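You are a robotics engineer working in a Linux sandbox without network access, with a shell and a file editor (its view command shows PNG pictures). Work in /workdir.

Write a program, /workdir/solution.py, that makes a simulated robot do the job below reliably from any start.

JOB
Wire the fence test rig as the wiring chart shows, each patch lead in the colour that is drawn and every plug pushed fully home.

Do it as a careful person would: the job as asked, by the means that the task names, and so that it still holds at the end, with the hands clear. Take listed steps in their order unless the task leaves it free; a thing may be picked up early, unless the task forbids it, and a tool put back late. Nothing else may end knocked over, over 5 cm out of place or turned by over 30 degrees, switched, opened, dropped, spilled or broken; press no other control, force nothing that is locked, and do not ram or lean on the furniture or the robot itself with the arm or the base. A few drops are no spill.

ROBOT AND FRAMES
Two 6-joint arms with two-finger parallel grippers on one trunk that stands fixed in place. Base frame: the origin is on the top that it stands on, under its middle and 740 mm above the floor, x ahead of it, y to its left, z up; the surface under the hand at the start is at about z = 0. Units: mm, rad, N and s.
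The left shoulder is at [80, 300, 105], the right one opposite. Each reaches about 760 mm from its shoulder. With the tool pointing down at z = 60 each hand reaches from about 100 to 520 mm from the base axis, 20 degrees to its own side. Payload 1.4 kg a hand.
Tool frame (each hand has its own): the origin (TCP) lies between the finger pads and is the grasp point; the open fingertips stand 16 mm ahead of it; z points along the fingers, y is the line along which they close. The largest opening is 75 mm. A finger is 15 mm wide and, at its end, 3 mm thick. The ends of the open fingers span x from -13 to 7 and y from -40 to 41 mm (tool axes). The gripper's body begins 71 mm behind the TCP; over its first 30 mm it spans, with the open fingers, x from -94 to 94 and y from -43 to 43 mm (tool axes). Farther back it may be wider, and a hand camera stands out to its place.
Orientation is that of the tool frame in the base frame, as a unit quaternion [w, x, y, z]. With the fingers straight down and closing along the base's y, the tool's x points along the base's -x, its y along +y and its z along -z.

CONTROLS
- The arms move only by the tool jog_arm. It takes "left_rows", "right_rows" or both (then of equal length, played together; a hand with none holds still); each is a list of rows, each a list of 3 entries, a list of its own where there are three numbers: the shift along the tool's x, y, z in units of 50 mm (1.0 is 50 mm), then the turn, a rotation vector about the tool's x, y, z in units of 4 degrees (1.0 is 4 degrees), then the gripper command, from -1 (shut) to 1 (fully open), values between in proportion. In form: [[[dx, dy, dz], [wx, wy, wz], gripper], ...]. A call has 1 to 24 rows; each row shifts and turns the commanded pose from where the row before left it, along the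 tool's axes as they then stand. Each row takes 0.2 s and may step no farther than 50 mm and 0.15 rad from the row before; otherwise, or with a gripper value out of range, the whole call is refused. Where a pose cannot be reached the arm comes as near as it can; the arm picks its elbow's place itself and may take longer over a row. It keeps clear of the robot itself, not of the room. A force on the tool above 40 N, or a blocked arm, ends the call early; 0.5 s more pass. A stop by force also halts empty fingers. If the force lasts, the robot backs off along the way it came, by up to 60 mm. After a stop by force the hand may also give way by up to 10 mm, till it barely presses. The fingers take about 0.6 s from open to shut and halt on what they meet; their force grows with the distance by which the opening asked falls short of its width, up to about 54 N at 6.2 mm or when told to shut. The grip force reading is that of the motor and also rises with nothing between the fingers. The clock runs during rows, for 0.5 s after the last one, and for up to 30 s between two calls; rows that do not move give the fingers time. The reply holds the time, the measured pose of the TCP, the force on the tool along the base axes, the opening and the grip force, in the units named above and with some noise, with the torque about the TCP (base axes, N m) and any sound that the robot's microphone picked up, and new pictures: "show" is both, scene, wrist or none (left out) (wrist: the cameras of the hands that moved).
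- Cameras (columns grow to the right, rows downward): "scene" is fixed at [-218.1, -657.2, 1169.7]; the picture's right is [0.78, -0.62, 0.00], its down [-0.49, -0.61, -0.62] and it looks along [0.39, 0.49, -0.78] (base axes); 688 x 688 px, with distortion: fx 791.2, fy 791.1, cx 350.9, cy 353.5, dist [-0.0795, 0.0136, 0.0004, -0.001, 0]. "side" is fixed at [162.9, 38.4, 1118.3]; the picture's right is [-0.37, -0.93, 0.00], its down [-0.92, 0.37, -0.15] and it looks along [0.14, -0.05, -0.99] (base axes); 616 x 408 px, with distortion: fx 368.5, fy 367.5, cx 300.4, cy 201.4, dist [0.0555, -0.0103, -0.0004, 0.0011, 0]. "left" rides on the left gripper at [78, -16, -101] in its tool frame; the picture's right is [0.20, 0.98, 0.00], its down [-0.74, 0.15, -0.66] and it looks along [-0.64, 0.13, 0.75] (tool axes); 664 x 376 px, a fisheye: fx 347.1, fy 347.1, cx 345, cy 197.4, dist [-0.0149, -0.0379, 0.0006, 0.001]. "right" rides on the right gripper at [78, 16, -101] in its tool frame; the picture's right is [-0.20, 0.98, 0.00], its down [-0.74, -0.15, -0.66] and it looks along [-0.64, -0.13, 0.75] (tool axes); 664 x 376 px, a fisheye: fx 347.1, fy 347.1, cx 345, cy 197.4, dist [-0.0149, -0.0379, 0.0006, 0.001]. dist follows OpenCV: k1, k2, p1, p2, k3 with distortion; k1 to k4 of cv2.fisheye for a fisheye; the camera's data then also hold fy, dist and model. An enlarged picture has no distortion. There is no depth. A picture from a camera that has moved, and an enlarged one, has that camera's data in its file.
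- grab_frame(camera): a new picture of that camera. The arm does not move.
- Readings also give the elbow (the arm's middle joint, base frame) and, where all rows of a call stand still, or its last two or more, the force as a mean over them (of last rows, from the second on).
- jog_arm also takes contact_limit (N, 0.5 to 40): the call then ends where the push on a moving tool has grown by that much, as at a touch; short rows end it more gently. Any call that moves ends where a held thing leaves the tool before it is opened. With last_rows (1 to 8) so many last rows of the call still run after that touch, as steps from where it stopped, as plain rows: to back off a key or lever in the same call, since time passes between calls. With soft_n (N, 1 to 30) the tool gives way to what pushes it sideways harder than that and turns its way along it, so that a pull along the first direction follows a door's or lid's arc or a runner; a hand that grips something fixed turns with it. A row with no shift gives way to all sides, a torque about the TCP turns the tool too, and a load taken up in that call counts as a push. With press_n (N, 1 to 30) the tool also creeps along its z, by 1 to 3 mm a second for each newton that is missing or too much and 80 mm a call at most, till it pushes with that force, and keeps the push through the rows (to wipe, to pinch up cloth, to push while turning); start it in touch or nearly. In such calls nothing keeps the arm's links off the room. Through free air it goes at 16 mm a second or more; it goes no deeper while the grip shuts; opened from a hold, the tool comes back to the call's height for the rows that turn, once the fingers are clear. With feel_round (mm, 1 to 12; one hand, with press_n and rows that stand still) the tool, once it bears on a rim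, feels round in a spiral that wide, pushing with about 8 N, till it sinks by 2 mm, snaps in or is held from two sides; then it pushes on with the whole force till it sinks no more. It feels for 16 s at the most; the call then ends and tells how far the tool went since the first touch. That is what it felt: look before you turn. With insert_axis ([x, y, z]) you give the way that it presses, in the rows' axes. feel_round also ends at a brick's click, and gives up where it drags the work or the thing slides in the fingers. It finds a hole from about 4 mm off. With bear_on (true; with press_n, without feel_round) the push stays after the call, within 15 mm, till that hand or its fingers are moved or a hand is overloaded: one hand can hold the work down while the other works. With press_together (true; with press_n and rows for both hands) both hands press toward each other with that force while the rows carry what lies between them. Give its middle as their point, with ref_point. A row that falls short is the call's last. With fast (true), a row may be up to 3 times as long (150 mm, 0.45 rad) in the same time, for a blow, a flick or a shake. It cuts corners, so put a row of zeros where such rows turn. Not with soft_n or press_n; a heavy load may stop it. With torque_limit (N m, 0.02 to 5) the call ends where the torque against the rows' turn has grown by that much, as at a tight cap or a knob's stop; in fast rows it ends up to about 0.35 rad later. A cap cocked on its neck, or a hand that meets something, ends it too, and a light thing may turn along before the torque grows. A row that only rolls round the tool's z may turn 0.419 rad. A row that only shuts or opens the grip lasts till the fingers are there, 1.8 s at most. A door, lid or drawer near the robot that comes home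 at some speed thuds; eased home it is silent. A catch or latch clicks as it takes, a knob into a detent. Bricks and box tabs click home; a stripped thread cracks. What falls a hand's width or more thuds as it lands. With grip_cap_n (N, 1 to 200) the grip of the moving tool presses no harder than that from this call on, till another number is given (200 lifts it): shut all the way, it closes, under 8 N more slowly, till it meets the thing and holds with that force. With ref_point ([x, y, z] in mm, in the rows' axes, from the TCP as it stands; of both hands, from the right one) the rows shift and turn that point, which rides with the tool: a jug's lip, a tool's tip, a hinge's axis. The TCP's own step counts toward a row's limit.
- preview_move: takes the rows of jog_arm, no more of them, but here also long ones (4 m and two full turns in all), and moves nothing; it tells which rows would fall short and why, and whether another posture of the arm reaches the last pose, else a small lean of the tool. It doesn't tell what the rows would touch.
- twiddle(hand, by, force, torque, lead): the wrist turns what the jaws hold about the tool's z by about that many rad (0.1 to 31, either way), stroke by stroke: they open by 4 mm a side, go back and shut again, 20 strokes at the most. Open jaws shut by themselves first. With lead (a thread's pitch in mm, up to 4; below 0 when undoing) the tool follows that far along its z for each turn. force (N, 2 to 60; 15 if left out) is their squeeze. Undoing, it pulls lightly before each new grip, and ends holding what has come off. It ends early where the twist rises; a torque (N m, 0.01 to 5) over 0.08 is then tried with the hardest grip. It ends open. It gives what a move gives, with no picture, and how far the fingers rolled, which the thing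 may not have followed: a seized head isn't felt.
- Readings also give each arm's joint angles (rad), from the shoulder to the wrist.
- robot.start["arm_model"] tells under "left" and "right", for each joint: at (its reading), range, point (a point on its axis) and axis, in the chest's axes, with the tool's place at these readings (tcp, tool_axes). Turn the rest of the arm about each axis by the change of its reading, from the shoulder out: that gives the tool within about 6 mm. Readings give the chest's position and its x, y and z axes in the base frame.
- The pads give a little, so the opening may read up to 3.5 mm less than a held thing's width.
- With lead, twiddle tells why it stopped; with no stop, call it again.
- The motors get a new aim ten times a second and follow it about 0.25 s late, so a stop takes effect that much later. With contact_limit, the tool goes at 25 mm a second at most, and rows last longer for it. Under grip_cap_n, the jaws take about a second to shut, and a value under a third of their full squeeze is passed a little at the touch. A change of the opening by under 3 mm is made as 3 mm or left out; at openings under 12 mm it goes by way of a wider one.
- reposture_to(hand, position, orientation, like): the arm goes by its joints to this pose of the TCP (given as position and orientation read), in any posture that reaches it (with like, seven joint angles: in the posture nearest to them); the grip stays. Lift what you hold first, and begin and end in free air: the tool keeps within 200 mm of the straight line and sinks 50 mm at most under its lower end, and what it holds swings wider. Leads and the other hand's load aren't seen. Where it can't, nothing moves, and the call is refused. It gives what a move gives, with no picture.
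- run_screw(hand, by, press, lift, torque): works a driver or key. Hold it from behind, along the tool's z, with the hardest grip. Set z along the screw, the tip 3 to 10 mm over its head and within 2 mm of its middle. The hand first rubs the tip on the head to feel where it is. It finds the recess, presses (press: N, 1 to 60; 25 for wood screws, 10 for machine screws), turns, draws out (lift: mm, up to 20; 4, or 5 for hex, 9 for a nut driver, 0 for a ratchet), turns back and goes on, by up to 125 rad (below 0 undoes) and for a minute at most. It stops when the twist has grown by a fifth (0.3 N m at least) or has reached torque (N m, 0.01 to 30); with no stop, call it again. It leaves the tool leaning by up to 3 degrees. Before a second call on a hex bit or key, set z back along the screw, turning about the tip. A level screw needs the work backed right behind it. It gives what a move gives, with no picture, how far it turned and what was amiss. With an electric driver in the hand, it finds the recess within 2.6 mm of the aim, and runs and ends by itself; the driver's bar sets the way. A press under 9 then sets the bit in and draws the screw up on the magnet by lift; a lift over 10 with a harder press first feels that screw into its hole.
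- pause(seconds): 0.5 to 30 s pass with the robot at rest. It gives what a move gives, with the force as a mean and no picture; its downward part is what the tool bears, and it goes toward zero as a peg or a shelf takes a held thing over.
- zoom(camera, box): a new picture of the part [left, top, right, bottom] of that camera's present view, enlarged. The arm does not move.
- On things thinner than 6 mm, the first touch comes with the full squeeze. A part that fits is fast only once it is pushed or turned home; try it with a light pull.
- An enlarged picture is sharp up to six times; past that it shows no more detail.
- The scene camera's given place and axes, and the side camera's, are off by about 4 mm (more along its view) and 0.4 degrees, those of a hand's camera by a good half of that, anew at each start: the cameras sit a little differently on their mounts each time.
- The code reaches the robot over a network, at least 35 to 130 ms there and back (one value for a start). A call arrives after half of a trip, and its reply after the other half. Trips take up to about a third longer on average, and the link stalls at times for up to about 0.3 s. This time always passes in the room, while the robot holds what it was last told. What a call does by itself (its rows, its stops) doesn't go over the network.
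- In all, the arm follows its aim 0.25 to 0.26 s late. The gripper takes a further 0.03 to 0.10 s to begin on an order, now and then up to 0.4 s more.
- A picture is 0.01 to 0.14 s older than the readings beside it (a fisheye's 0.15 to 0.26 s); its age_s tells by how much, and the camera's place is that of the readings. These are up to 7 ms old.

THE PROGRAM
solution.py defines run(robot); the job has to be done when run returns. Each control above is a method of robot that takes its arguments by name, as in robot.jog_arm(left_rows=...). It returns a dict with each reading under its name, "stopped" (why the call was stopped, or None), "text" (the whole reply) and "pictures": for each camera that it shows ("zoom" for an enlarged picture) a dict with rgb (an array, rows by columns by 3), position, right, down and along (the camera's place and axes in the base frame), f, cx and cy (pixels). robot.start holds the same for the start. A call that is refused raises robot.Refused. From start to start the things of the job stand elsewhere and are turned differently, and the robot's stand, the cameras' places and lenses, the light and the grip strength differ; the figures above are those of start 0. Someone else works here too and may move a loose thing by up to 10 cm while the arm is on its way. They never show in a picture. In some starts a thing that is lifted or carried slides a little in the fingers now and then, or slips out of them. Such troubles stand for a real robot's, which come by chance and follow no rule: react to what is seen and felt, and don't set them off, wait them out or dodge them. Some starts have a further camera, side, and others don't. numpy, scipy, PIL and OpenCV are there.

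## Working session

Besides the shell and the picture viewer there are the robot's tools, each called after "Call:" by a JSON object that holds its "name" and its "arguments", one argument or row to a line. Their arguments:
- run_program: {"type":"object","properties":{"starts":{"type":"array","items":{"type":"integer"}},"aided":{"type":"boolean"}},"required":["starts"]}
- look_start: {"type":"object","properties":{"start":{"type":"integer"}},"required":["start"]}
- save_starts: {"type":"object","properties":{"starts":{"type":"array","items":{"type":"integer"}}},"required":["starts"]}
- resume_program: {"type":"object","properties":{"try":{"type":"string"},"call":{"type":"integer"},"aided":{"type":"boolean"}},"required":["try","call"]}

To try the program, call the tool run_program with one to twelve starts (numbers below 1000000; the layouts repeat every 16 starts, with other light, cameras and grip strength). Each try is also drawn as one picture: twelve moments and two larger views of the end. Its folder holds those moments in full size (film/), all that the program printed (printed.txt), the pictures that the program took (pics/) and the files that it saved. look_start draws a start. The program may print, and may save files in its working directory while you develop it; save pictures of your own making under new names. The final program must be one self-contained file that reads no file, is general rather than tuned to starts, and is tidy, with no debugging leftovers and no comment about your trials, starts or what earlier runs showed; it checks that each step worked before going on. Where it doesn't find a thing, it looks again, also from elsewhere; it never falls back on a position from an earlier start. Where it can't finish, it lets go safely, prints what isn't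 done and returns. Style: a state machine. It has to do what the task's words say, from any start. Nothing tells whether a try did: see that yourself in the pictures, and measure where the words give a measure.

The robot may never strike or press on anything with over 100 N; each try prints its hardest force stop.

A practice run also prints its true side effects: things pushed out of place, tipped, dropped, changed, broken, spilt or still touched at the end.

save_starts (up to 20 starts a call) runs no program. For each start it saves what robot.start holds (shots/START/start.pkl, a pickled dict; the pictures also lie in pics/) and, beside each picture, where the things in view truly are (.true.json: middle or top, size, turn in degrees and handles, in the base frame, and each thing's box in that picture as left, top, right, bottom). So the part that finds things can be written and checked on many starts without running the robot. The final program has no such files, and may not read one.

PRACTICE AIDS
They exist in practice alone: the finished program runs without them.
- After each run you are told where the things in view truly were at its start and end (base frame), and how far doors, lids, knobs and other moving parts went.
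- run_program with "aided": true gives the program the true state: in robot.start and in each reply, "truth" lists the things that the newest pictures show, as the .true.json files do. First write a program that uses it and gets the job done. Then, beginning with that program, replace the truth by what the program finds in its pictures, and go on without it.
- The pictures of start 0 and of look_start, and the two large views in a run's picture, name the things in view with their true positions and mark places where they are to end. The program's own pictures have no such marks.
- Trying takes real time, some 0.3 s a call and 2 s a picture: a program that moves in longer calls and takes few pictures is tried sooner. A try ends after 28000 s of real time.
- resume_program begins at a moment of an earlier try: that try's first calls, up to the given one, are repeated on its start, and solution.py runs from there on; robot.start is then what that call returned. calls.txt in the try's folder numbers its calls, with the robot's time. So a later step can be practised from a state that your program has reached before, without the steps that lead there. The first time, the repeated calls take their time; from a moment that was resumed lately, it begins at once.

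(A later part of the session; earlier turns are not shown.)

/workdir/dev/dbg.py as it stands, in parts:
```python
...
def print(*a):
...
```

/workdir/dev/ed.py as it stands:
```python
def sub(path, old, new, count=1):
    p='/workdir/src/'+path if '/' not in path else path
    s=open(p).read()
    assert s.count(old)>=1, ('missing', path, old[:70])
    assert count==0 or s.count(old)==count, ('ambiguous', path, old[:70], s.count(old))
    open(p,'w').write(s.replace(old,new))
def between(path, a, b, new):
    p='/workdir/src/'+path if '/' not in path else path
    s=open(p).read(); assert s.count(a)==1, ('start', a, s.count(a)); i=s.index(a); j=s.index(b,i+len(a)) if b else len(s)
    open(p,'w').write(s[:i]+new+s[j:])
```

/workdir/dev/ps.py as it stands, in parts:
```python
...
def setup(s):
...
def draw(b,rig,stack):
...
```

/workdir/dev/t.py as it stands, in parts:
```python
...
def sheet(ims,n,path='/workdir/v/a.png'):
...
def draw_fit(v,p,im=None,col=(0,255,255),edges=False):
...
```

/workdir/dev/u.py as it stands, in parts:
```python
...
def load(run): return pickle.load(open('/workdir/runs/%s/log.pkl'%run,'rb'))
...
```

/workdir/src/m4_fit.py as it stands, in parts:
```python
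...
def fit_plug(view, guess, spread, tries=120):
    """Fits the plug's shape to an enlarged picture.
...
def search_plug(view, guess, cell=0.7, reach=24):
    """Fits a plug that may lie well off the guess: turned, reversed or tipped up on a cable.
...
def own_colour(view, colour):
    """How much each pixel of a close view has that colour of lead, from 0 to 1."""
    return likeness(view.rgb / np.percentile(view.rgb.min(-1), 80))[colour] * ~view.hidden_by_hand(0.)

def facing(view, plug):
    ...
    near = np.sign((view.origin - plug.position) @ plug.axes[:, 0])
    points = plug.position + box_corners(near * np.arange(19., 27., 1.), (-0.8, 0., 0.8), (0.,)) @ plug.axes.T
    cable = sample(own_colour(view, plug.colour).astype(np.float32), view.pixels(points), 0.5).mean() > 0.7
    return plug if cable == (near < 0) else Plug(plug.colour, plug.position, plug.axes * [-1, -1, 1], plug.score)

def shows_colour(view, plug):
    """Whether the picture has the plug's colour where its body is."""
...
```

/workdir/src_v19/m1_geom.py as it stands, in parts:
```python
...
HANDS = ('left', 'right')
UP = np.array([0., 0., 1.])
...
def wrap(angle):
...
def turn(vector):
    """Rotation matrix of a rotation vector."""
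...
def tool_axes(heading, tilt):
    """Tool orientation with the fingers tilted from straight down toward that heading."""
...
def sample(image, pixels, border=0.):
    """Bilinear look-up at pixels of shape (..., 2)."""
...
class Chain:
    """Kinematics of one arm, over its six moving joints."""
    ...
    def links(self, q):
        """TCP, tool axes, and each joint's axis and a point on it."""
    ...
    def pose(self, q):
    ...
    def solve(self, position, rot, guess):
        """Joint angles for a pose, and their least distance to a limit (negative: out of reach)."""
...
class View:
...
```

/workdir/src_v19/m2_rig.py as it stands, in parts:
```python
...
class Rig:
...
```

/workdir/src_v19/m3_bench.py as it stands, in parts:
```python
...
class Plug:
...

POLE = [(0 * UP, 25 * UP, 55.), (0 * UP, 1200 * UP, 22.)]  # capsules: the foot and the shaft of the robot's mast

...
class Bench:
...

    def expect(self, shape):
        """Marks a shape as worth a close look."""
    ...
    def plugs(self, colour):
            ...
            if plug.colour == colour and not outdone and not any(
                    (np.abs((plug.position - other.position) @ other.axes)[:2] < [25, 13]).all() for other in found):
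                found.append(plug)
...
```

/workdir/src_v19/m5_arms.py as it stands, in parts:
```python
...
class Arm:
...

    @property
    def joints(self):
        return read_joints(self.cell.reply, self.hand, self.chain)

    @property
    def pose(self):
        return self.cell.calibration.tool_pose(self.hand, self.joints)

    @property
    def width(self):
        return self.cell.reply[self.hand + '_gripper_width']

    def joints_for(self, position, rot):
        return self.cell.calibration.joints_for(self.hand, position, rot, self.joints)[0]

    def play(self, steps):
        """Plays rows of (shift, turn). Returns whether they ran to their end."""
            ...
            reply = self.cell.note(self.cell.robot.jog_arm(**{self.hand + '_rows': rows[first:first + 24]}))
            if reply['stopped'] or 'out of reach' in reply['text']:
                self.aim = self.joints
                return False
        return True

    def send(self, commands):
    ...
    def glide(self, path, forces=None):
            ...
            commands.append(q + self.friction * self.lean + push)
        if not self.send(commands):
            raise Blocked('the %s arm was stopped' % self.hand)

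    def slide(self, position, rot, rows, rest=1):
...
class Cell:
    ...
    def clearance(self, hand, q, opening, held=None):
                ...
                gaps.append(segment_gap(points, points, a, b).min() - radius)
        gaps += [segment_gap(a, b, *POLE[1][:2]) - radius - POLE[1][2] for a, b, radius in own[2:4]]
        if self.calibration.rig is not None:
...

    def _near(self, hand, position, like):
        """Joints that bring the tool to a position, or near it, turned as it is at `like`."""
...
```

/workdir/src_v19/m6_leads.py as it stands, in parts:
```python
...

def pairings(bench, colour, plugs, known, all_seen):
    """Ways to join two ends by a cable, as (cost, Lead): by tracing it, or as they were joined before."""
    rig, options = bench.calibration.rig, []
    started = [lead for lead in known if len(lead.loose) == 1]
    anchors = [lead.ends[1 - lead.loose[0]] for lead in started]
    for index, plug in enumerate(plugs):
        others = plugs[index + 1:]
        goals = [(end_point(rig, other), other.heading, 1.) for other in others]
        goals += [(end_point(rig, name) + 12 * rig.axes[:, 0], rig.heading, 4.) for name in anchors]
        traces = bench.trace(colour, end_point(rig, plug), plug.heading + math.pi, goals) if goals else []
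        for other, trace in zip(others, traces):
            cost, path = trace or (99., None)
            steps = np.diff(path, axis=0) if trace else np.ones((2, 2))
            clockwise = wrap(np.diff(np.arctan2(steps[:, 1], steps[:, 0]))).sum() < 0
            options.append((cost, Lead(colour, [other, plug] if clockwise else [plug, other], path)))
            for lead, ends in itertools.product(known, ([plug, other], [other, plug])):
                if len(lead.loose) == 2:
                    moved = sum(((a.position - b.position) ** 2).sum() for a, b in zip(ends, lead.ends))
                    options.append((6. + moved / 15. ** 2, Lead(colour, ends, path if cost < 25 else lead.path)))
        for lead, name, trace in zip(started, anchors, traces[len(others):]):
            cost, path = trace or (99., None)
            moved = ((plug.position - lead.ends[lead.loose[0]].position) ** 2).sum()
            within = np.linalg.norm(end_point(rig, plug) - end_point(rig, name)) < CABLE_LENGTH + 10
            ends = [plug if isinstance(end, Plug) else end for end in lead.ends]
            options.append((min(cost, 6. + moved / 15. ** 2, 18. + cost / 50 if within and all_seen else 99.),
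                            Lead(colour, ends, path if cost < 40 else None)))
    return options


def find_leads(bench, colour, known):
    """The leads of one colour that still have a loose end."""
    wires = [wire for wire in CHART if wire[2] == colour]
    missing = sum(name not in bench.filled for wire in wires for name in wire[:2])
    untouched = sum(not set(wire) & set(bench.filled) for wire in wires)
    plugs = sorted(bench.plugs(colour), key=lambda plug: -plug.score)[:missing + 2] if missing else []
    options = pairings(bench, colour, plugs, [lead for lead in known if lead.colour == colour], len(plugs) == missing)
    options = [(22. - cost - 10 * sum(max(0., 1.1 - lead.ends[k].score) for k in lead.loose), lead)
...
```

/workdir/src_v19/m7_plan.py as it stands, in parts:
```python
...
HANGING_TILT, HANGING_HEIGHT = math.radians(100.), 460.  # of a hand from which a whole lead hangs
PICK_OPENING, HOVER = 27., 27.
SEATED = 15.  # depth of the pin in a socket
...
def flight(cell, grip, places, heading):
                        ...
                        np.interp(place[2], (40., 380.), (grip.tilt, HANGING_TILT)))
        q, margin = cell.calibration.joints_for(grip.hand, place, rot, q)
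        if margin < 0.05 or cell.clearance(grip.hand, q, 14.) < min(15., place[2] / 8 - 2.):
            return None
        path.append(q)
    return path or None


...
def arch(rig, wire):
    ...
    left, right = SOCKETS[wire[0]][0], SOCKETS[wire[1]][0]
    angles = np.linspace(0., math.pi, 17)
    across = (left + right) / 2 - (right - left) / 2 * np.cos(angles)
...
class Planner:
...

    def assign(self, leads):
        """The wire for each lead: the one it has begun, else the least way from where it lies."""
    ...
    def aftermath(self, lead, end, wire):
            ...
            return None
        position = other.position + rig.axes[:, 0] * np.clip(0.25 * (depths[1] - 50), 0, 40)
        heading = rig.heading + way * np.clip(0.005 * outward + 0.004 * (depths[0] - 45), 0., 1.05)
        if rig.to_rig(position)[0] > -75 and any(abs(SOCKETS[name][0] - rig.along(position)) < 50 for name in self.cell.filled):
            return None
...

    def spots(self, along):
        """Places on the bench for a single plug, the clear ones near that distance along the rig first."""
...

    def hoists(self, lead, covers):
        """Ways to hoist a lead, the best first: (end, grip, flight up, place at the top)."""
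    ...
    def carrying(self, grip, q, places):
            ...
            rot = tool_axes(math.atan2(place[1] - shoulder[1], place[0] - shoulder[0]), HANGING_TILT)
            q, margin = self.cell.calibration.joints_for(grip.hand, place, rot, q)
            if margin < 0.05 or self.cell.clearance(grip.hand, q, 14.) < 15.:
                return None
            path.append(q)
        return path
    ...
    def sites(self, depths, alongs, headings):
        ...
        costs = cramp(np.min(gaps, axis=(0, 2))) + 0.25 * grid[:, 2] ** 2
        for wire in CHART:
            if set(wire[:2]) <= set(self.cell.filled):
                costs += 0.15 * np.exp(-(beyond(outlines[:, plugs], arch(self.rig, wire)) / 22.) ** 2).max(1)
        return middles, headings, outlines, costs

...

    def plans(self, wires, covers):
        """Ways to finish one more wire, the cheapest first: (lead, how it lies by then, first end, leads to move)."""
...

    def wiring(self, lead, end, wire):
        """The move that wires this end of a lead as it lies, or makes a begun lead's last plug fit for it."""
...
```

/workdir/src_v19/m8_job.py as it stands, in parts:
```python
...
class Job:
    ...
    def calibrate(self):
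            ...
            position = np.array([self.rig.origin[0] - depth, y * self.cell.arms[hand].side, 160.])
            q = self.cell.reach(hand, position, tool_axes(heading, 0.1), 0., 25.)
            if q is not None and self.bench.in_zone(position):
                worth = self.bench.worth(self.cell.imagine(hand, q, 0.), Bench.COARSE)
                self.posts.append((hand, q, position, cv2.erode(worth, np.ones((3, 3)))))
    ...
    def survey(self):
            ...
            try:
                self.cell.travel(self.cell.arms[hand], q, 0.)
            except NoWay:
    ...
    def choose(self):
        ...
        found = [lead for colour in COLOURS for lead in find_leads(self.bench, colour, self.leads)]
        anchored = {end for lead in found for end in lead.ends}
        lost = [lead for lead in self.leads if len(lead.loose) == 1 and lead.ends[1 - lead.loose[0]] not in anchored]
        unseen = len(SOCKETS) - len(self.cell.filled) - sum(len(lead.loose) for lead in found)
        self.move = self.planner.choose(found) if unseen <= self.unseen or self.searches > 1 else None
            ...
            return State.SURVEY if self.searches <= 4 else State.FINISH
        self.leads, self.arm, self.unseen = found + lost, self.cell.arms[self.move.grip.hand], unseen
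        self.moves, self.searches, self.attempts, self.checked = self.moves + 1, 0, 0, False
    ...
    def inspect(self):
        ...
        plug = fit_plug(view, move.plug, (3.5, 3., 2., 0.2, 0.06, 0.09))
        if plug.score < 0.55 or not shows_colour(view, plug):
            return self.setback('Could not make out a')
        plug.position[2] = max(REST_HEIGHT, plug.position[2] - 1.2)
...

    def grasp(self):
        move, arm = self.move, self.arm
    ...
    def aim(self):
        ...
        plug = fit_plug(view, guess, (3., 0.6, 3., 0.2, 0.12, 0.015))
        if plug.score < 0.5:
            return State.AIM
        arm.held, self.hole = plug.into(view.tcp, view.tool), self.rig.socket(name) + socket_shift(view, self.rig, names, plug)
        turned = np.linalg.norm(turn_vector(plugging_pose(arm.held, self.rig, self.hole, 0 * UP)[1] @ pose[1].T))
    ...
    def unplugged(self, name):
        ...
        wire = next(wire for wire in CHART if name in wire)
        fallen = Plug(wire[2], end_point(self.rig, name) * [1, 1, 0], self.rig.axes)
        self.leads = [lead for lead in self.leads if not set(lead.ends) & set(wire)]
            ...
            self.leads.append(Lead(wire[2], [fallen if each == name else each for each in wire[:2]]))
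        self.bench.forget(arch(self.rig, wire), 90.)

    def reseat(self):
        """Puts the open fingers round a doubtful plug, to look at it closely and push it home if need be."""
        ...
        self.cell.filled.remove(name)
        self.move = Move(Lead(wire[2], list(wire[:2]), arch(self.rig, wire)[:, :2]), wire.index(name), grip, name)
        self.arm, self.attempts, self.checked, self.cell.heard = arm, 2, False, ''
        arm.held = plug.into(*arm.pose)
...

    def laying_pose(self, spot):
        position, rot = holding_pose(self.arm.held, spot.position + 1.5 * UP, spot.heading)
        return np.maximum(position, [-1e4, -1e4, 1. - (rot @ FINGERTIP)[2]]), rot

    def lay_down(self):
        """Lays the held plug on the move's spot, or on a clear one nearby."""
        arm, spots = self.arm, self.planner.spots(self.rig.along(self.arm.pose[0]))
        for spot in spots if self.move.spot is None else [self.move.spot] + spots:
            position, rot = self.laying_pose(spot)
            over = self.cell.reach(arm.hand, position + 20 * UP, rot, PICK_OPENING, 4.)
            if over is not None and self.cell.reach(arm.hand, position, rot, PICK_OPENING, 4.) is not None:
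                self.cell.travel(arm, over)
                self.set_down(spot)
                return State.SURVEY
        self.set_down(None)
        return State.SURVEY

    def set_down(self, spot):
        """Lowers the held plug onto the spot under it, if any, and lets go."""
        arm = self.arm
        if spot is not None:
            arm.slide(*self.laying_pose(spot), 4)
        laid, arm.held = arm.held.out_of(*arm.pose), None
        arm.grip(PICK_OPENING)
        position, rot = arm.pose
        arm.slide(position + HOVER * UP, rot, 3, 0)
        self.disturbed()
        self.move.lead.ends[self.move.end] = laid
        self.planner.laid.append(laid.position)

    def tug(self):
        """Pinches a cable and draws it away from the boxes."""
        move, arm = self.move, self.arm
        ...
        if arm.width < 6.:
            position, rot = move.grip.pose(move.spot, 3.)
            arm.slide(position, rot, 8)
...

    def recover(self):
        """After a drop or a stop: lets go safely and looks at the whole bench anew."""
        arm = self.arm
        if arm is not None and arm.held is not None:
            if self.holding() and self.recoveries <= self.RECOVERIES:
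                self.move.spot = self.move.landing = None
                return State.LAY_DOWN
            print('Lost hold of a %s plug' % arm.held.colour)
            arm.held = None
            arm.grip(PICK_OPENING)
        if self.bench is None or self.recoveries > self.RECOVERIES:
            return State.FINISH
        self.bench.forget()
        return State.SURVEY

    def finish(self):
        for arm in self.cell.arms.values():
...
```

View /workdir/v/a.jpg

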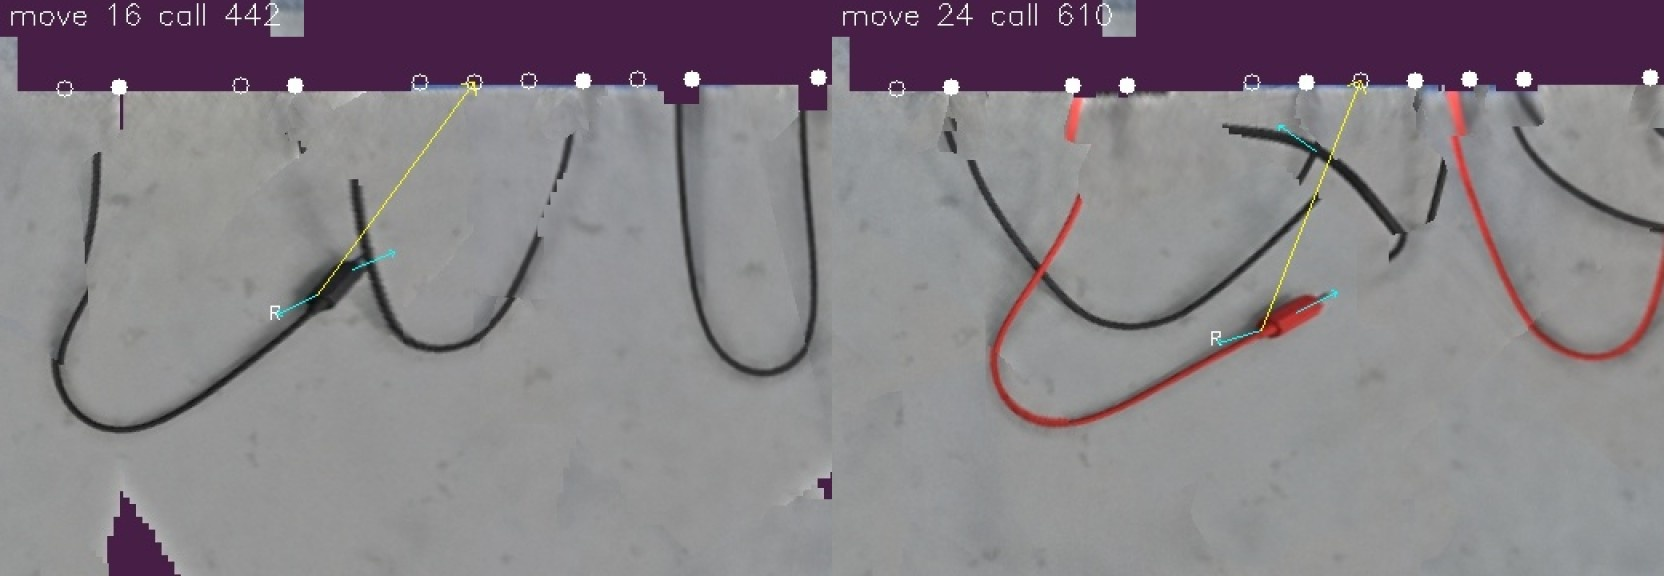

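```bash
cd /workdir; cat > dev/w6.py <<'EOF'
exec(open('/workdir/dev/t.py').read())
np.set_printoptions(precision=2,suppress=True,linewidth=200)
R=[];E=[]
for s in (0,1,2,4,5,7):
    st,L=pickle.load(open('/workdir/runs/019_start%d/log.pkl'%s,'rb')); ch={h:Chain(st,h) for h in HANDS}; prev=st
    for n,(name,kw,r) in enumerate(L):
        if name!='jog_arm': continue
        h=list(kw)[0][:-5]; c=ch[h]; q=read_joints(prev,h,c); p,rot=c.pose(q); rs=[]; bad='out of reach' in r['text']
        if len(kw[h+'_rows'])>6 or bad:
            for a,b,_ in kw[h+'_rows']:
                p=p+rot@np.array(a)*50; rot=rot@turn(np.radians(np.array(b)*4)); q2,m=c.solve(p,rot,q); _,_,ax,pts=c.links(q2)
                rad=np.cross(ax[1],UP); rad=rad*np.sign(np.cross(c.axes[1],UP)[0])
                rs.append(((pts[3]-pts[0])@rad,(pts[4]-pts[0])@rad,np.abs(q2-q).max(),q2[2],p[2])); q=q2
            rs=np.array(rs); R.append((s,n+1,bad,rs[:,0].min(),rs[:,1].min(),rs[:,2].max(),rs[:,3].max(),rs[rs[:,3].argmax(),4]))
        prev=r
R=np.array(R,float); ok=R[R[:,2]==0]
print(len(ok)); print('pct',np.percentile(ok[:,3:7],[0,1,3,10,50,90,97,99,100],axis=0))
print(R[R[:,2]==1][:8]); print(ok[np.argsort(ok[:,4])[:8]]); print(ok[np.argsort(-ok[:,6])[:8]]); print(ok[np.argsort(-ok[:,5])[:6]])
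EOF
python dev/w6.py
```

```text
1433
pct [[-157.23  -89.55    0.02    1.08]
 [ -15.83   49.17    0.02    1.31]
 [  14.08   88.31    0.02    1.45]
 [ 102.33  172.11    0.07    1.68]
 [ 221.53  278.03    0.13    2.03]
 [ 312.39  372.74    0.15    2.45]
 [ 359.4   420.77    0.19    2.52]
 [ 394.45  461.43    0.26    2.59]
 [ 467.75  519.82    1.58    2.64]]
[[   0.    419.      1.    500.91  576.42    0.02    0.78   15.8 ]
 [   0.    717.      1.   -139.09  -65.22    1.21    2.22  115.86]
 [   0.    926.      1.    442.23  502.94    0.      1.29   23.5 ]
 [   1.    611.      1.    122.93  179.96    0.      2.61   33.05]
 [   1.    613.      1.     54.91  100.05    0.21    2.64   43.54]
 [   7.    528.      1.    185.89  238.53    0.13    1.93  154.26]
 [   7.    533.      1.    193.19  241.34    0.15    1.94  155.38]
 [   7.    534.      1.    185.15  233.32    0.09    1.96  155.9 ]]
[[   0.    752.      0.   -157.23  -89.55    0.4     1.99  385.12]
 [   7.    363.      0.   -116.04  -52.7     0.12    2.23  142.39]
 [   7.    364.      0.   -113.03  -49.03    0.32    1.93  430.02]
 [   7.    402.      0.    -67.72    2.39    0.14    2.22  365.87]
 [   0.    513.      0.    -59.48    6.72    0.15    2.5   138.29]
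 [   0.    514.      0.    -56.56   10.31    0.09    2.02  415.91]
 [   0.    751.      0.    -69.3    11.83    1.58    2.53   32.33]
 [   7.    401.      0.    -55.9    21.51    0.34    2.26  139.07]]
[[  0.   315.     0.   136.96 213.47   0.12   2.64  35.29]
 [  4.   409.     0.     5.76  71.84   0.08   2.64  44.32]
 [  0.   308.     0.   134.87 211.78   0.13   2.64  36.41]
 [  0.   893.     0.   139.87 215.4    0.12   2.63  37.79]
 [  1.   317.     0.     8.37  91.05   0.09   2.62  57.38]
 [  4.   402.     0.   143.73 220.39   0.1    2.62  44.91]
 [  0.   886.     0.   141.58 216.05   0.1    2.62  35.6 ]
 [  1.   610.     0.   120.4  168.71   0.07   2.61  28.61]]
[[   0.    751.      0.    -69.3    11.83    1.58    2.53   32.33]
 [   0.    752.      0.   -157.23  -89.55    0.4     1.99  385.12]
 [   0.    381.      0.     27.3   103.78    0.36    2.4   231.18]
 [   7.    401.      0.    -55.9    21.51    0.34    2.26  139.07]
 [   1.    468.      0.    -15.36   51.53    0.34    2.41  227.82]
 [   2.    576.      0.     -4.06   70.6     0.33    2.45   32.62]]
```

```bash
cd /workdir; cat > /tmp/e.py <<'EOF'
exec(open('/workdir/dev/ed.py').read())
# ---- bench
sub('m3_bench.py','[:2] < [25, 13]).all() for other in found):','[:2] < [34, 13]).all() for other in found):')
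sub('m3_bench.py','''    def expect(self, shape):''','''    def correct(self, plug):
        """Puts a plug that was measured from close by in the place of its sightings."""
        self.sighted = [(1., Plug(plug.colour, plug.position, turn(UP * plug.heading), 1.4))] + [
            entry for entry in self.sighted if entry[1].colour != plug.colour
            or (np.abs((entry[1].position - plug.position) @ plug.axes)[:2] > [34, 13]).any()]

    def expect(self, shape):''')
sub('m3_bench.py','''POLE = [''','''FOOT = np.array([65., 128., 42.])  # half sizes and height of the room that an arm's foot takes
POLE = [''')
# ---- fit
sub('m4_fit.py','near * np.arange(19., 27., 1.)','near * np.arange(17., 22., 0.5)')
sub('m4_fit.py','''def shows_colour(view, plug):''','''def crossed(view, plug):
    """Whether a cable of another colour lies over the plug's back."""
    pixels = view.pixels(plug.position + box_corners(np.arange(-12, 13, 1), (-2, 0, 2), (0,)) @ plug.axes.T + 6 * UP)
    others = [sample(own_colour(view, colour), pixels) for colour in COLOURS if colour != plug.colour]
    return (np.max(others, 0) > 0.6).mean() > 0.15


def shows_colour(view, plug):''')
sub('m4_fit.py','''    return likeness(view.rgb / np.percentile(view.rgb.min(-1), 80))[colour] * ~view.hidden_by_hand(0.)''','''    share = likeness(view.rgb / np.percentile(view.rgb.min(-1), 80))[colour]
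    return np.where(view.hidden_by_hand(0.), 0., share).astype(np.float32)''')
sub('m4_fit.py','own_colour(view, plug.colour).astype(np.float32)','own_colour(view, plug.colour)')
# ---- arms
sub('m5_arms.py','''            if reply['stopped'] or 'out of reach' in reply['text']:
                self.aim = self.joints
                return False
        return True
''','''            if reply['stopped'] or 'out of reach' in reply['text'] and np.any(steps):
                self.aim = self.joints
                return False
        return True
''')
sub('m5_arms.py','''        if not self.send(commands):
            raise Blocked('the %s arm was stopped' % self.hand)
''','''        for _ in range(3):  # where the robot will not take a pose on the way, it goes on from a little farther
            if self.send(commands):
                return
            nearest = int(np.linalg.norm(np.array(commands) - self.aim, axis=1).argmin())
            commands = commands[nearest + 3:]
            if self.cell.reply['stopped'] or not commands:
                break
        raise Blocked('the %s arm was stopped' % self.hand)
''')
sub('m5_arms.py','''        gaps += [segment_gap(a, b, *POLE[1][:2])''','''        gaps += [np.linalg.norm(np.maximum(np.abs(points - chain.points[0] * [1, 1, 0]) - FOOT, 0.), axis=1).min()
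                 for chain in self.calibration.chains.values()]
        gaps += [segment_gap(a, b, *POLE[1][:2])''')
EOF
python /tmp/e.py
cat > dev/w7.py <<'EOF'
exec(open('/workdir/dev/t.py').read())
def mk(d):
    v=View.__new__(View); v.__dict__.update(d); v.rgb=d['rgb'].astype(np.float32); return v
ims=[]
for s in (0,1,2,4,5,7):
    F,M=pickle.load(open('/workdir/dev/data_019_start%d.pkl'%s,'rb'))
    for f in F:
        if f['state']=='inspect' and (f['result'][3]>0.62 or (s,f['n']) in ((1,568),(1,598),(1,641))):
            v=mk(f['view']); p=Plug(*f['result'])
            if p.score<0.62: p=search_plug(v,Plug(*f['guess']))
            pixels = v.pixels(p.position + box_corners(np.arange(-12, 13, 1), (-2, 0, 2), (0,)) @ p.axes.T + 6 * UP)
            sh=(np.max([sample(own_colour(v,c),pixels) for c in COLOURS if c!=p.colour],0)>0.6).mean()
            if sh>0.02:
                print(s,f['n'],p.colour,'%.2f'%sh); ims.append(cv2.resize(draw_fit(v,p)[::-1,::-1],(300,300),interpolation=cv2.INTER_AREA))
sheet(ims[:18],6,'/workdir/v/b.jpg')
EOF
python dev/w7.py
```

```text
2 526 red 0.07
4 380 red 0.44
7 506 red 0.67
```

View /workdir/v/b.jpg

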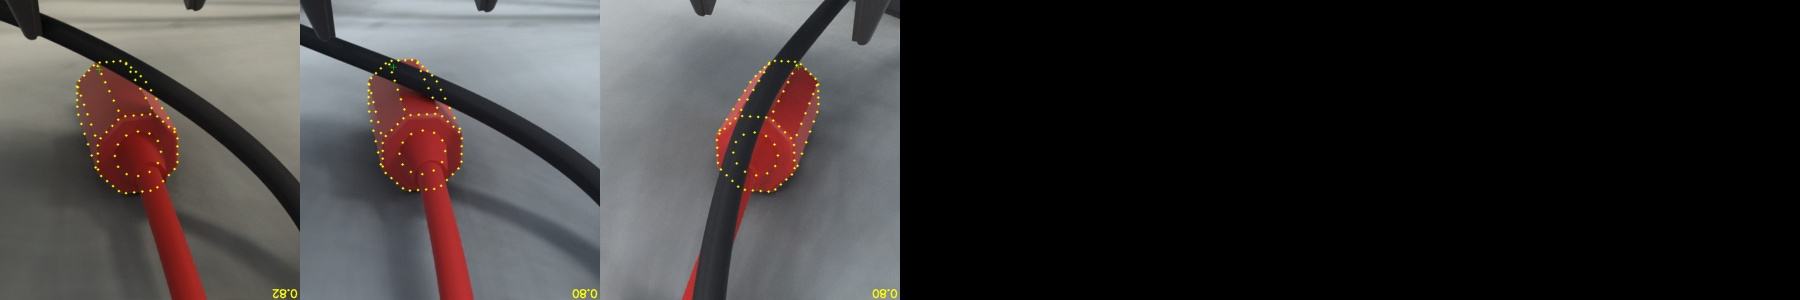

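```bash
cd /workdir; cat > /tmp/e.py <<'EOF'
exec(open('/workdir/dev/ed.py').read())
P='m7_plan.py'
sub(P,'PICK_OPENING, HOVER = 27., 27.','PICK_OPENING, DROP_OPENING, HOVER = 27., 40., 27.')
sub(P,'angles = np.linspace(0., math.pi, 17)','angles = np.linspace(0., math.pi, 41)')
sub(P,'''        q, margin = cell.calibration.joints_for(grip.hand, place, rot, q)
        if margin < 0.05 or cell.clearance(grip.hand, q, 14.) < min(15., place[2] / 8 - 2.):
            return None
        path.append(q)
    return path or None
''','''        q = cell.follow(grip.hand, q, place, rot, min(15., place[2] / 8 - 2.))
        if q is None:
            return None
        path.append(q)
    return path or None
''')
sub(P,'''            q, margin = self.cell.calibration.joints_for(grip.hand, place, rot, q)
            if margin < 0.05 or self.cell.clearance(grip.hand, q, 14.) < 15.:
                return None
''','''            q = self.cell.follow(grip.hand, q, place, rot, 15.)
            if q is None:
                return None
''')
sub('m5_arms.py','''    def _near(self, hand, position, like):''','''    def follow(self, hand, q, position, rot, clear):
        """Joint readings a small step on from q, for the next pose of a hand that holds a plug; or None."""
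        after, margin = self.calibration.joints_for(hand, position, rot, q)
        smooth = margin > 0.05 and np.abs(after - q).max() < 0.4
        return after if smooth and self.clearance(hand, after, 14.) >= clear else None

    def _near(self, hand, position, like):''')
sub(P,'''    def assign(self, leads):''','''    @property
    def finished(self):
        return [wire for wire in CHART if set(wire[:2]) <= set(self.cell.filled)]

    def snag(self, points):
        """The cost of a plug that comes to lie at these points, if that is on or under a finished wire."""
        cables = np.vstack([arch(self.rig, wire) for wire in self.finished] + [np.full(3, 1e4)])
        return 1.6 * np.exp(-(cKDTree(cables[:, :2]).query(points[..., :2])[0] / 30.) ** 2)

    def hemmed_in(self, wire):
        """How many open wires will have finished ones before both their sockets, once this one is done."""
        done = self.finished + [wire]
        return sum(all(any(SOCKETS[left][0] < SOCKETS[name][0] < SOCKETS[right][0] for left, right, _ in done)
                       for name in other[:2]) for other in CHART if other not in done)

    def assign(self, leads):''')
between(P,'''        position = other.position + rig.axes[:, 0] * np.clip''','''        if rig.to_rig(position)[0] > -75''','''        shove = np.clip(0.4 * (depths[0] - 50) - 0.22 * outward, 0., min(47., max(depths[1] - 45., 0.)))
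        position = other.position + rig.axes @ [0.85 * shove, way * shove, 0.]
        heading = rig.heading + way * np.clip(0.005 * outward + 0.006 * (depths[0] - 45), 0., 1.2)
''')
between(P,'    def spots(self, along):','    def hoists(self','''    def spots(self, along, heading):
        """Places on the bench for a single plug, the clear ones near that distance along the rig first."""
        spots = []
        for depth, shift in itertools.product(range(55, 220, 12), range(-72, 73, 12)):
            spot = Plug('', self.rig.to_base([-depth, -along - shift, REST_HEIGHT]), turn(UP * heading))
            near = self.bench.clutter(spot.around(np.arange(-24, 31, 2), np.arange(-14, 15, 2))).mean()
            wide = self.bench.clutter(spot.around(np.arange(-45, 41, 3), np.arange(-27, 28, 3))).mean()
            before = min([99.] + [abs(along + shift - SOCKETS[name][0]) for name in self.cell.filled])
            spots.append((300 * near + 100 * wide + 0.15 * abs(shift) + 0.05 * abs(depth - 110)
                          + 30 * (before < 30 and depth < 110) + 20 * self.troubles(spot), spot))
        costs = [cost for cost, _ in spots] + 25 * self.snag(np.array([spot.position for _, spot in spots]))
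        return [spots[k][1] for k in np.argsort(costs)]

    def shifting(self, lead, end, socket):
        """The move that lays a begun lead's loose plug before its socket, turned as the cable wants; or None."""
        grips = [grip for grip in GRIPS if self.can_grasp(grip, lead.ends[end])]
        heading = self.rig.heading + 0.0035 * (SOCKETS[lead.ends[1 - end]][0] - SOCKETS[socket][0])
        for spot in self.spots(SOCKETS[socket][0], heading)[:60] if grips else []:
            for grip in grips:
                if self.can_grasp(grip, spot) and self.plugging(Lead(lead.colour, [spot]), 0, socket):
                    return Move(lead, end, grip, spot=spot)
        return None

    def tugging(self, lead, end):
        """The move that draws a plug that cannot be gripped back by its cable, or None."""
        plug, path = lead.ends[end], np.zeros((0, 2)) if lead.path is None else lead.path
        path = path[::-1] if len(path) and np.linalg.norm(path[0] - end_point(self.rig, plug)[:2]) > 15 else path
        for grip, k in itertools.product(GRIPS, range(7, min(30, len(path) - 1), 2)):
            ahead = path[k - 1] - path[k + 1]
            piece = Plug(lead.colour, np.r_[path[k], REST_HEIGHT], turn(UP * math.atan2(ahead[1], ahead[0])))
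            spot = Plug(lead.colour, piece.at(-35.) - 30 * self.rig.axes[:, 0], piece.axes)
            if (self.bench.clutter(piece.around(np.arange(-14, 11, 2), (-13, -10, -7, 7, 10, 13))).max() < 0.5
                    and not self.troubles(piece) and self.can_grasp(grip, piece) and self.can_grasp(grip, spot)):
                return Move(lead, end, grip, spot=spot, piece=piece)
        return None

''')
between(P,'''        for wire in CHART:
            if set(wire[:2]) <= set(self.cell.filled):
                costs +=''','''        return middles, headings, outlines, costs''','''        costs += self.snag(outlines[:, [1, -2]]).sum(1)
''')
between(P,'    def plans(self, wires, covers):','    def wiring(self','''    def layouts(self, lead, wire):
        """Places near its sockets to which a lead could be moved: [(cost, how it would lie)]."""
        berth = self.berth(wire)
        middles, headings, _, costs = self.sites(
            np.arange(86., 255., 24.), self.rig.along(berth) + np.arange(-125., 126., 25.), (-0.4, 0., 0.4))
        costs += 0.3 + 0.2 * len(self.laid) + np.linalg.norm(middles - berth, axis=1) / 250.
        return [(costs[k], resting(lead.colour, middles[k], headings[k])) for k in np.flatnonzero(costs < costs.min() + 2.5)]

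    def plans(self, wires, covers):
        """Ways to finish one more wire, the cheapest first: (lead, how it lies by then, first end, leads to move)."""
        plans, fresh = [], [lead for lead in wires if len(lead.loose) == 2]
        for lead, wire in wires.items():
            layouts = [(0., lead)] if lead not in fresh or None not in covers[lead] else []
            for (cost, layout), end in itertools.product(layouts + (self.layouts(lead, wire) if lead in fresh else []), lead.loose):
                if lead in fresh:
                    after = self.aftermath(layout, end, wire)
                    if after is None:
                        continue
                    last = after.ends[1 - end]
                    cost += self.hemmed_in(wire) + self.snag(np.array([last.position, last.at(18.)])).max()
                    cost += np.linalg.norm(end_point(self.rig, wire[end]) - end_point(self.rig, last)) / 2000
                movers = self.in_way(layout, end, wire, layout is not lead, [each for each in fresh if each is not lead])
                for _ in fresh:
                    movers |= {top for each in movers | {lead} for top in covers[each] if top in fresh}
                if layout is not lead:
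                    plans.append((cost + len(movers | {lead}), lead, layout, end, movers | {lead}))
                elif lead not in movers:
                    cost += self.hindrance(lead.ends[end]) + (0.5 * self.hindrance(lead.ends[1 - end]) if lead in fresh else -20.)
                    plans.append((cost + len(movers), lead, layout, end, movers))
        return [plan[1:] for plan in sorted(plans, key=lambda plan: plan[0])]

''')
J='m8_job.py'
sub(J,'q = self.cell.reach(hand, position, tool_axes(heading, 0.1), 0., 25.)','q = self.cell.reach(hand, position, tool_axes(heading, 0.1), PICK_OPENING, 25.)')
sub(J,'self.cell.imagine(hand, q, 0.)','self.cell.imagine(hand, q, PICK_OPENING)')
sub(J,'self.cell.travel(self.cell.arms[hand], q, 0.)','self.cell.travel(self.cell.arms[hand], q, PICK_OPENING)')
between(J,'''        if plug.score < 0.55 or not shows_colour(view, plug):
            return self.setback''','    def grasp(self):','''        if plug.score < 0.82:
            plug = max(plug, search_plug(view, move.plug), key=lambda fit: fit.score)
        if plug.score < 0.62 or not shows_colour(view, plug):
            return self.setback('Could not make out a')
        plug.position[2] = max(REST_HEIGHT, plug.position[2] - 1.2)
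        awry = abs(wrap(plug.heading - move.plug.heading)) > 0.5 or not self.planner.can_grasp(move.grip, plug)
        buried = crossed(view, plug) and not self.planner.troubles(plug)
        move.lead.ends[move.end] = plug
        if awry or buried:
            self.planner.setbacks += [plug.position] * (3 if buried else 1)
            self.bench.correct(plug)
            return State.CHOOSE
        return State.GRASP

''')
between(J,'    def laying_pose(self, spot):','    def tug(self):','''    def laying_pose(self, spot):
        held, grip = self.arm.held, self.move.grip
        rot = tool_axes(grip.heading(spot), grip.tilt)
        position = spot.position + (1.5 + BODY_HALF * abs(rot[2] @ held.axes[:, 0])) * UP - rot @ held.position
        return np.maximum(position, [-1e4, -1e4, 1. - (rot @ FINGERTIP)[2]]), rot

    def lay_down(self):
        """Lays the held plug on the move's spot, or on a clear one nearby, or back where it was."""
        arm, move = self.arm, self.move
        spots = self.planner.spots(self.rig.along(arm.pose[0]), self.rig.heading + 0.7 * wrap(move.plug.heading - self.rig.heading))
        for spot in ([] if move.spot is None else [move.spot]) + spots[:60] + [move.plug]:
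            position, rot = self.laying_pose(spot)
            over = self.cell.reach(arm.hand, position + 20 * UP, rot, PICK_OPENING, 3.)
            if over is not None and self.cell.reach(arm.hand, position, rot, PICK_OPENING, 2.) is not None:
                self.cell.travel(arm, over)
                arm.slide(position, rot, 4)
                break
        self.let_go()
        return State.SURVEY

    def let_go(self):
        """Opens the fingers wide and lifts them off the plug."""
        arm = self.arm
        laid, arm.held = arm.held.out_of(*arm.pose), None
        self.move.lead.ends[self.move.end], before = laid, self.move.lead.outline
        self.planner.laid.append(laid.position)
        self.disturbed(before)
        arm.grip(DROP_OPENING)
        position, rot = arm.pose
        arm.slide(position + HOVER * UP, rot, 3, 0)

''')
EOF
python /tmp/e.py; grep -n "disturbed\|set_down" src/m8_job.py
```

```text
168:    def disturbed(self, margin=55.):
314:        self.disturbed()
389:        self.set_down(self.move.spot)
419:        self.disturbed(before)
438:        self.disturbed(80.)
```

```bash
cd /workdir; cat > /tmp/e.py <<'EOF'
exec(open('/workdir/dev/ed.py').read())
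J='m8_job.py'
sub(J,'''        self.move.lead.ends[self.move.end], before = laid, self.move.lead.outline
        self.planner.laid.append(laid.position)
        self.disturbed(before)
        arm.grip(DROP_OPENING)
        position, rot = arm.pose
        arm.slide(position + HOVER * UP, rot, 3, 0)
''','''        arm.grip(DROP_OPENING)
        position, rot = arm.pose
        arm.slide(position + HOVER * UP, rot, 3, 0)
        self.disturbed()
        self.move.lead.ends[self.move.end] = laid
        self.planner.laid.append(laid.position)
''')
sub(J,'''        self.set_down(self.move.spot)
''','''        self.arm.slide(*self.laying_pose(self.move.spot), 4)
        self.let_go()
''')
sub(J,'position, rot = move.grip.pose(move.spot, 3.)','position, rot = move.grip.pose(move.spot, 12.)')
between(J,'    def recover(self):','    def finish(self):','''    def recover(self):
        """After a drop or a stop: puts a held plug back where it lay, and looks at the whole bench anew."""
        if self.bench is None:
            return State.CALIBRATE if self.recoveries < 3 else State.FINISH
        self.bench.forget()
        if self.arm is not None and self.arm.held is not None:
            self.planner.setbacks.append(self.move.plug.position)
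            if self.holding() and self.move.spot is not self.move.plug:
                self.move.spot, self.move.landing = self.move.plug, None
                return State.LAY_DOWN
            print('Lost hold of a %s plug' % self.arm.held.colour)
            self.let_go()
        return State.SURVEY if self.recoveries <= self.RECOVERIES else State.FINISH

''')
sub(J,'''        anchored = {end for lead in found for end in lead.ends}
        lost = [lead for lead in self.leads if len(lead.loose) == 1 and lead.ends[1 - lead.loose[0]] not in anchored]
''','')
sub(J,'= found + lost, self.cell.arms','= found, self.cell.arms')
between(J,'''        fallen = Plug(wire[2]''','    def reseat(self):','''        self.bench.forget(arch(self.rig, wire), 90.)

''')
sub(J,'''        self.move = Move(Lead(wire[2], list(wire[:2]), arch(self.rig, wire)[:, :2]), wire.index(name), grip, name)
''','''        spot = Plug(wire[2], self.rig.to_base([-80., -SOCKETS[name][0], REST_HEIGHT]), self.rig.axes)
        lead = Lead(wire[2], [spot if each == name else each for each in wire[:2]], arch(self.rig, wire)[:, :2])
        self.move = Move(lead, wire.index(name), grip, name)
''')
sub(J,'''        if plug.score < 0.5:
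            return State.AIM
''','''        if plug.score < 0.6:  # it may have slid in the fingers
            plug = max(plug, fit_plug(view, guess, (7., 0.8, 6., 0.2, 0.3, 0.02), 900), key=lambda fit: fit.score)
        if plug.score < 0.5:
            return State.AIM
''')
between('m6_leads.py','def pairings(','def find_leads','''def pairings(bench, colour, plugs, known, all_seen):
    """Ways to join two ends by a cable, as (cost, Lead): by tracing it, as they were joined before, or by default."""
    rig, options = bench.calibration.rig, []
    begun = [(wire[:2], wire[k]) for wire in CHART for k in (0, 1)
             if wire[2] == colour and wire[k] in bench.filled and wire[1 - k] not in bench.filled]

    def as_before(ends):
        moved = [sum(((a.position - b.position) ** 2).sum() for a, b in zip(ends, lead.ends) if isinstance(a, Plug))
                 for lead in known if all(isinstance(b, Plug) if isinstance(a, Plug) else a == b for a, b in zip(ends, lead.ends))]
        return 6. + min(moved, default=1e5) / 15. ** 2

    for index, plug in enumerate(plugs):
        others = plugs[index + 1:]
        goals = [(end_point(rig, other), other.heading, 1.) for other in others]
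        goals += [(end_point(rig, name) + 12 * rig.axes[:, 0], rig.heading, 4.) for _, name in begun]
        traces = bench.trace(colour, end_point(rig, plug), plug.heading + math.pi, goals) if goals else []
        for other, trace in zip(others, traces):
            cost, path = trace or (99., None)
            if cost < 40:
                steps = np.diff(path, axis=0)
                clockwise = wrap(np.diff(np.arctan2(steps[:, 1], steps[:, 0]))).sum() < 0
            else:
                clockwise, path = (other.position - plug.position) @ (plug.axes + other.axes)[:, 1] > 0, None
            ends = [other, plug] if clockwise else [plug, other]
            last_pair = 19. if all_seen and len(plugs) == 2 and not begun else 99.
            options.append((min(cost, last_pair, as_before(ends), as_before(ends[::-1])), Lead(colour, ends, path)))
        for (names, name), trace in zip(begun, traces[len(others):]):
            cost, path = trace or (99., None)
            within = np.linalg.norm(end_point(rig, plug) - end_point(rig, name)) < CABLE_LENGTH + 10
            ends = [each if each == name else plug for each in names]
            options.append((min(cost, as_before(ends), 18. + cost / 50 if within and all_seen else 99.),
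                            Lead(colour, ends, path if cost < 40 else None)))
    return options


''')
EOF
python /tmp/e.py; (python dev/ps.py 0 0 1 2 3 > /tmp/o1 2>&1 & python dev/ps.py 0 4 5 7 11 > /tmp/o2 2>&1; wait); cat /tmp/o1 /tmp/o2 | grep -v covers
```

```text
   22 moves cpu 53: [K163 r u800 d130 h0] R84>W1 R287>W3 [K384 l u334 d158 h-23] K384>W4 [R578 r u820 d-150 h0] G692>W7 Y477>W8 [K163 r u432 d134 h0] K163>W6 [R578 r u357 d158 h23] R578>W5 [K-78 l u195 d134 h23] K-78>W2 NONE
   22 moves cpu 72: [Y459 r u820 d170 h0] K395>W6 [R280 l u-140 d-50 h0] K166>W4 R79>W3 [K-25 l u45 d134 h23] K-25>W2 [R590 r u532 d182 h0] R590>W5 G699>W7 [Y459 r u712 d182 h23] Y459>W8 [R280 l u161 d206 h23] R280>W1
   23 moves cpu 76: [R592 r u820 d-110 h-0] Y495>W8 G722>W7 [R272 l u-140 d150 h-0] K386>W6 [R89 r u280 d250 h52] K166>W4 [R89 r u100 d158 h-0] R89>W3 [K-31 l u95 d182 h-0] K-31>W2 [R272 l u111 d206 h23] R272>W1 [R592 r u357 d206 h23] R592>W5
   25 moves cpu 98: [K-83 l u-120 d150 h0] [K180 l u-140 d-130 h0] R83>W1 [G680 r u760 d150 h0] [R518 l u420 d190 h0] Y490>W8 R518>W5 [K306 l u431 d230 h23] K306>W6 [G680 r u711 d182 h0] G680>W7 [R299 l u225 d182 h0] R299>W3 [K180 l u195 d230 h23] K180>W4 [K-83 l u195 d230 h23] K-83>W2
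   21 moves cpu 65: [Y468 r u780 d170 h0] K370>W6 [R265 l u-140 d10 h0] K178>W4 R93>W3 R591>W5 G683>W7 [Y468 r u687 d206 h23] Y468>W8 [K-12 l u45 d134 h23] K-12>W2 [R265 l u36 d158 h-23] R265>W1
   23 moves cpu 86: [Y489 r u780 d150 h0] K393>W6 [R297 r u280 d250 h52] R583>W5 [R101 l u-140 d170 h0] K198>W4 G665>W7 [Y489 r u687 d206 h23] Y489>W8 [R297 r u125 d182 h-23] R297>W3 [K-43 l u95 d182 h-23] K-43>W2 [R101 l u111 d206 h23] R101>W1
   23 moves cpu 54: [Y489 r u820 d-70 h0] K393>W6 [R597 l u-100 d130 h0] R296>W5 G702>W7 [Y489 r u736 d110 h23] Y489>W8 [R87 l u540 d190 h-52] [K189 l u340 d150 h-26] K81>W2 [R597 l u136 d86 h0] R597>W1 [R87 l u125 d86 h0] R87>W3 K189>W4
   23 moves cpu 67: [Y528 r u800 d-30 h0] K394>W6 [R294 l u-140 d110 h0] [R92 l u-140 d-150 h0] K181>W4 [R603 r u556 d134 h0] R603>W5 G696>W7 Y528>W8 [R92 l u125 d182 h23] R92>W3 [K-14 l u45 d110 h-23] K-14>W2 [R294 l u36 d158 h0] R294>W1
```

```bash
cd /workdir; cat > dev/w8.py <<'EOF'
import sys; sys.argv=['x']
src=open('/workdir/dev/ps.py').read().split("if __name__")[0]; exec(src)
for s in (0,3):
    cell,b,pl=setup(s); rig=cell.calibration.rig; print(rig.origin,rig.heading)
    for w in CHART:
        if w!=CHART[1]: cell.filled+=w[:2]
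    lead=resting('black',rig.to_base([-150,80,0]),rig.heading); draw(b,rig,[])
    out=[]
    for c,l in pl.layouts(lead,CHART[1]):
        for e in (0,1):
            a=pl.aftermath(l,e,CHART[1])
            if a:
                last=a.ends[1-e]; mid=(l.ends[0].position+l.ends[1].position)/2
                out.append((c+pl.snag(np.array([last.position,last.at(18.)])).max(),c,e,rig.along(mid),-rig.to_rig(mid)[0],math.degrees(l.ends[0].heading-rig.heading),l))
    out.sort(key=lambda x:x[0])
    for o in out[:14]:
        l=o[-1]; a=pl.aftermath(l,o[2],CHART[1])
        print(np.array(o[:6]),'grasp',[[pl.can_grasp(Grip(h),p) for h in HANDS] for p in l.ends+[a.ends[1-o[2]]]],bool(pl.first_plugging(l,o[2],CHART[1])))
EOF
python dev/w8.py
```

```text
[430.35 309.88   0.  ] -0.009574983596251758
[  2.48   2.28   1.    95.   182.    22.92] grasp [[False, False], [False, False], [True, True]] False
[  2.82   2.31   1.   120.   182.    22.92] grasp [[False, False], [True, True], [True, True]] True
[  2.84   2.48   1.    70.   158.    22.92] grasp [[False, False], [False, False], [True, True]] False
[  3.41   2.78   1.    45.   134.    22.92] grasp [[False, False], [True, True], [True, True]] True
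[  3.43   2.64   1.    95.   158.    22.92] grasp [[False, False], [True, True], [True, True]] True
[  3.49   2.78   0.   195.   134.    22.92] grasp [[True, True], [True, True], [True, False]] True
[  3.68   2.76   1.   145.   182.    22.92] grasp [[True, True], [True, True], [False, True]] False
[  3.68   2.9    0.   170.   158.    22.92] grasp [[True, True], [True, True], [True, False]] True
[  3.69   2.19   0.    45.   158.    22.92] grasp [[False, False], [False, False], [True, False]] False
[  3.74   2.16   0.    45.   182.    22.92] grasp [[False, False], [False, False], [True, False]] False
[  3.85   2.31   0.   120.   182.    22.92] grasp [[False, False], [True, True], [True, False]] False
[  3.86   2.28   0.    95.   182.    22.92] grasp [[False, False], [False, False], [True, False]] False
[  3.86   2.27   0.    70.   182.    22.92] grasp [[False, False], [False, False], [True, False]] False
[  3.86   2.98   1.   245.   134.   -22.92] grasp [[True, True], [True, True], [True, True]] True
[477.57 369.36   0.  ] 0.018094559151070663
[  0.79   0.69   1.   120.   206.    22.92] grasp [[False, False], [False, False], [True, True]] False
[  1.08   0.8    1.   145.   206.    22.92] grasp [[False, False], [True, True], [True, True]] True
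[  1.26   1.23   1.   145.   230.    22.92] grasp [[False, False], [False, False], [True, True]] False
[  1.28   1.21   1.   170.   230.    22.92] grasp [[False, False], [True, True], [True, True]] True
[  1.3    1.21   1.   195.   230.    22.92] grasp [[True, True], [True, True], [True, True]] True
[  1.32   0.67   1.   145.   206.     0.  ] grasp [[False, False], [False, False], [True, True]] False
[  1.32   1.24   1.   220.   230.    22.92] grasp [[True, True], [True, True], [True, True]] True
[  1.42   1.22   1.    95.   182.    22.92] grasp [[True, False], [True, True], [True, False]] True
[  1.45   0.91   1.   170.   206.    22.92] grasp [[False, False], [True, True], [True, True]] True
[  1.56   1.27   1.   245.   230.    22.92] grasp [[True, True], [True, True], [True, True]] True
[  1.71   0.81   0.    45.   206.   -22.92] grasp [[False, False], [False, False], [True, False]] False
[  1.73   0.96   1.   195.   206.    22.92] grasp [[True, True], [True, True], [True, True]] True
[  1.73   1.21   1.   120.   182.    22.92] grasp [[True, False], [True, True], [True, True]] True
[  1.75   0.74   1.   170.   206.     0.  ] grasp [[False, False], [False, False], [True, True]] False
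```

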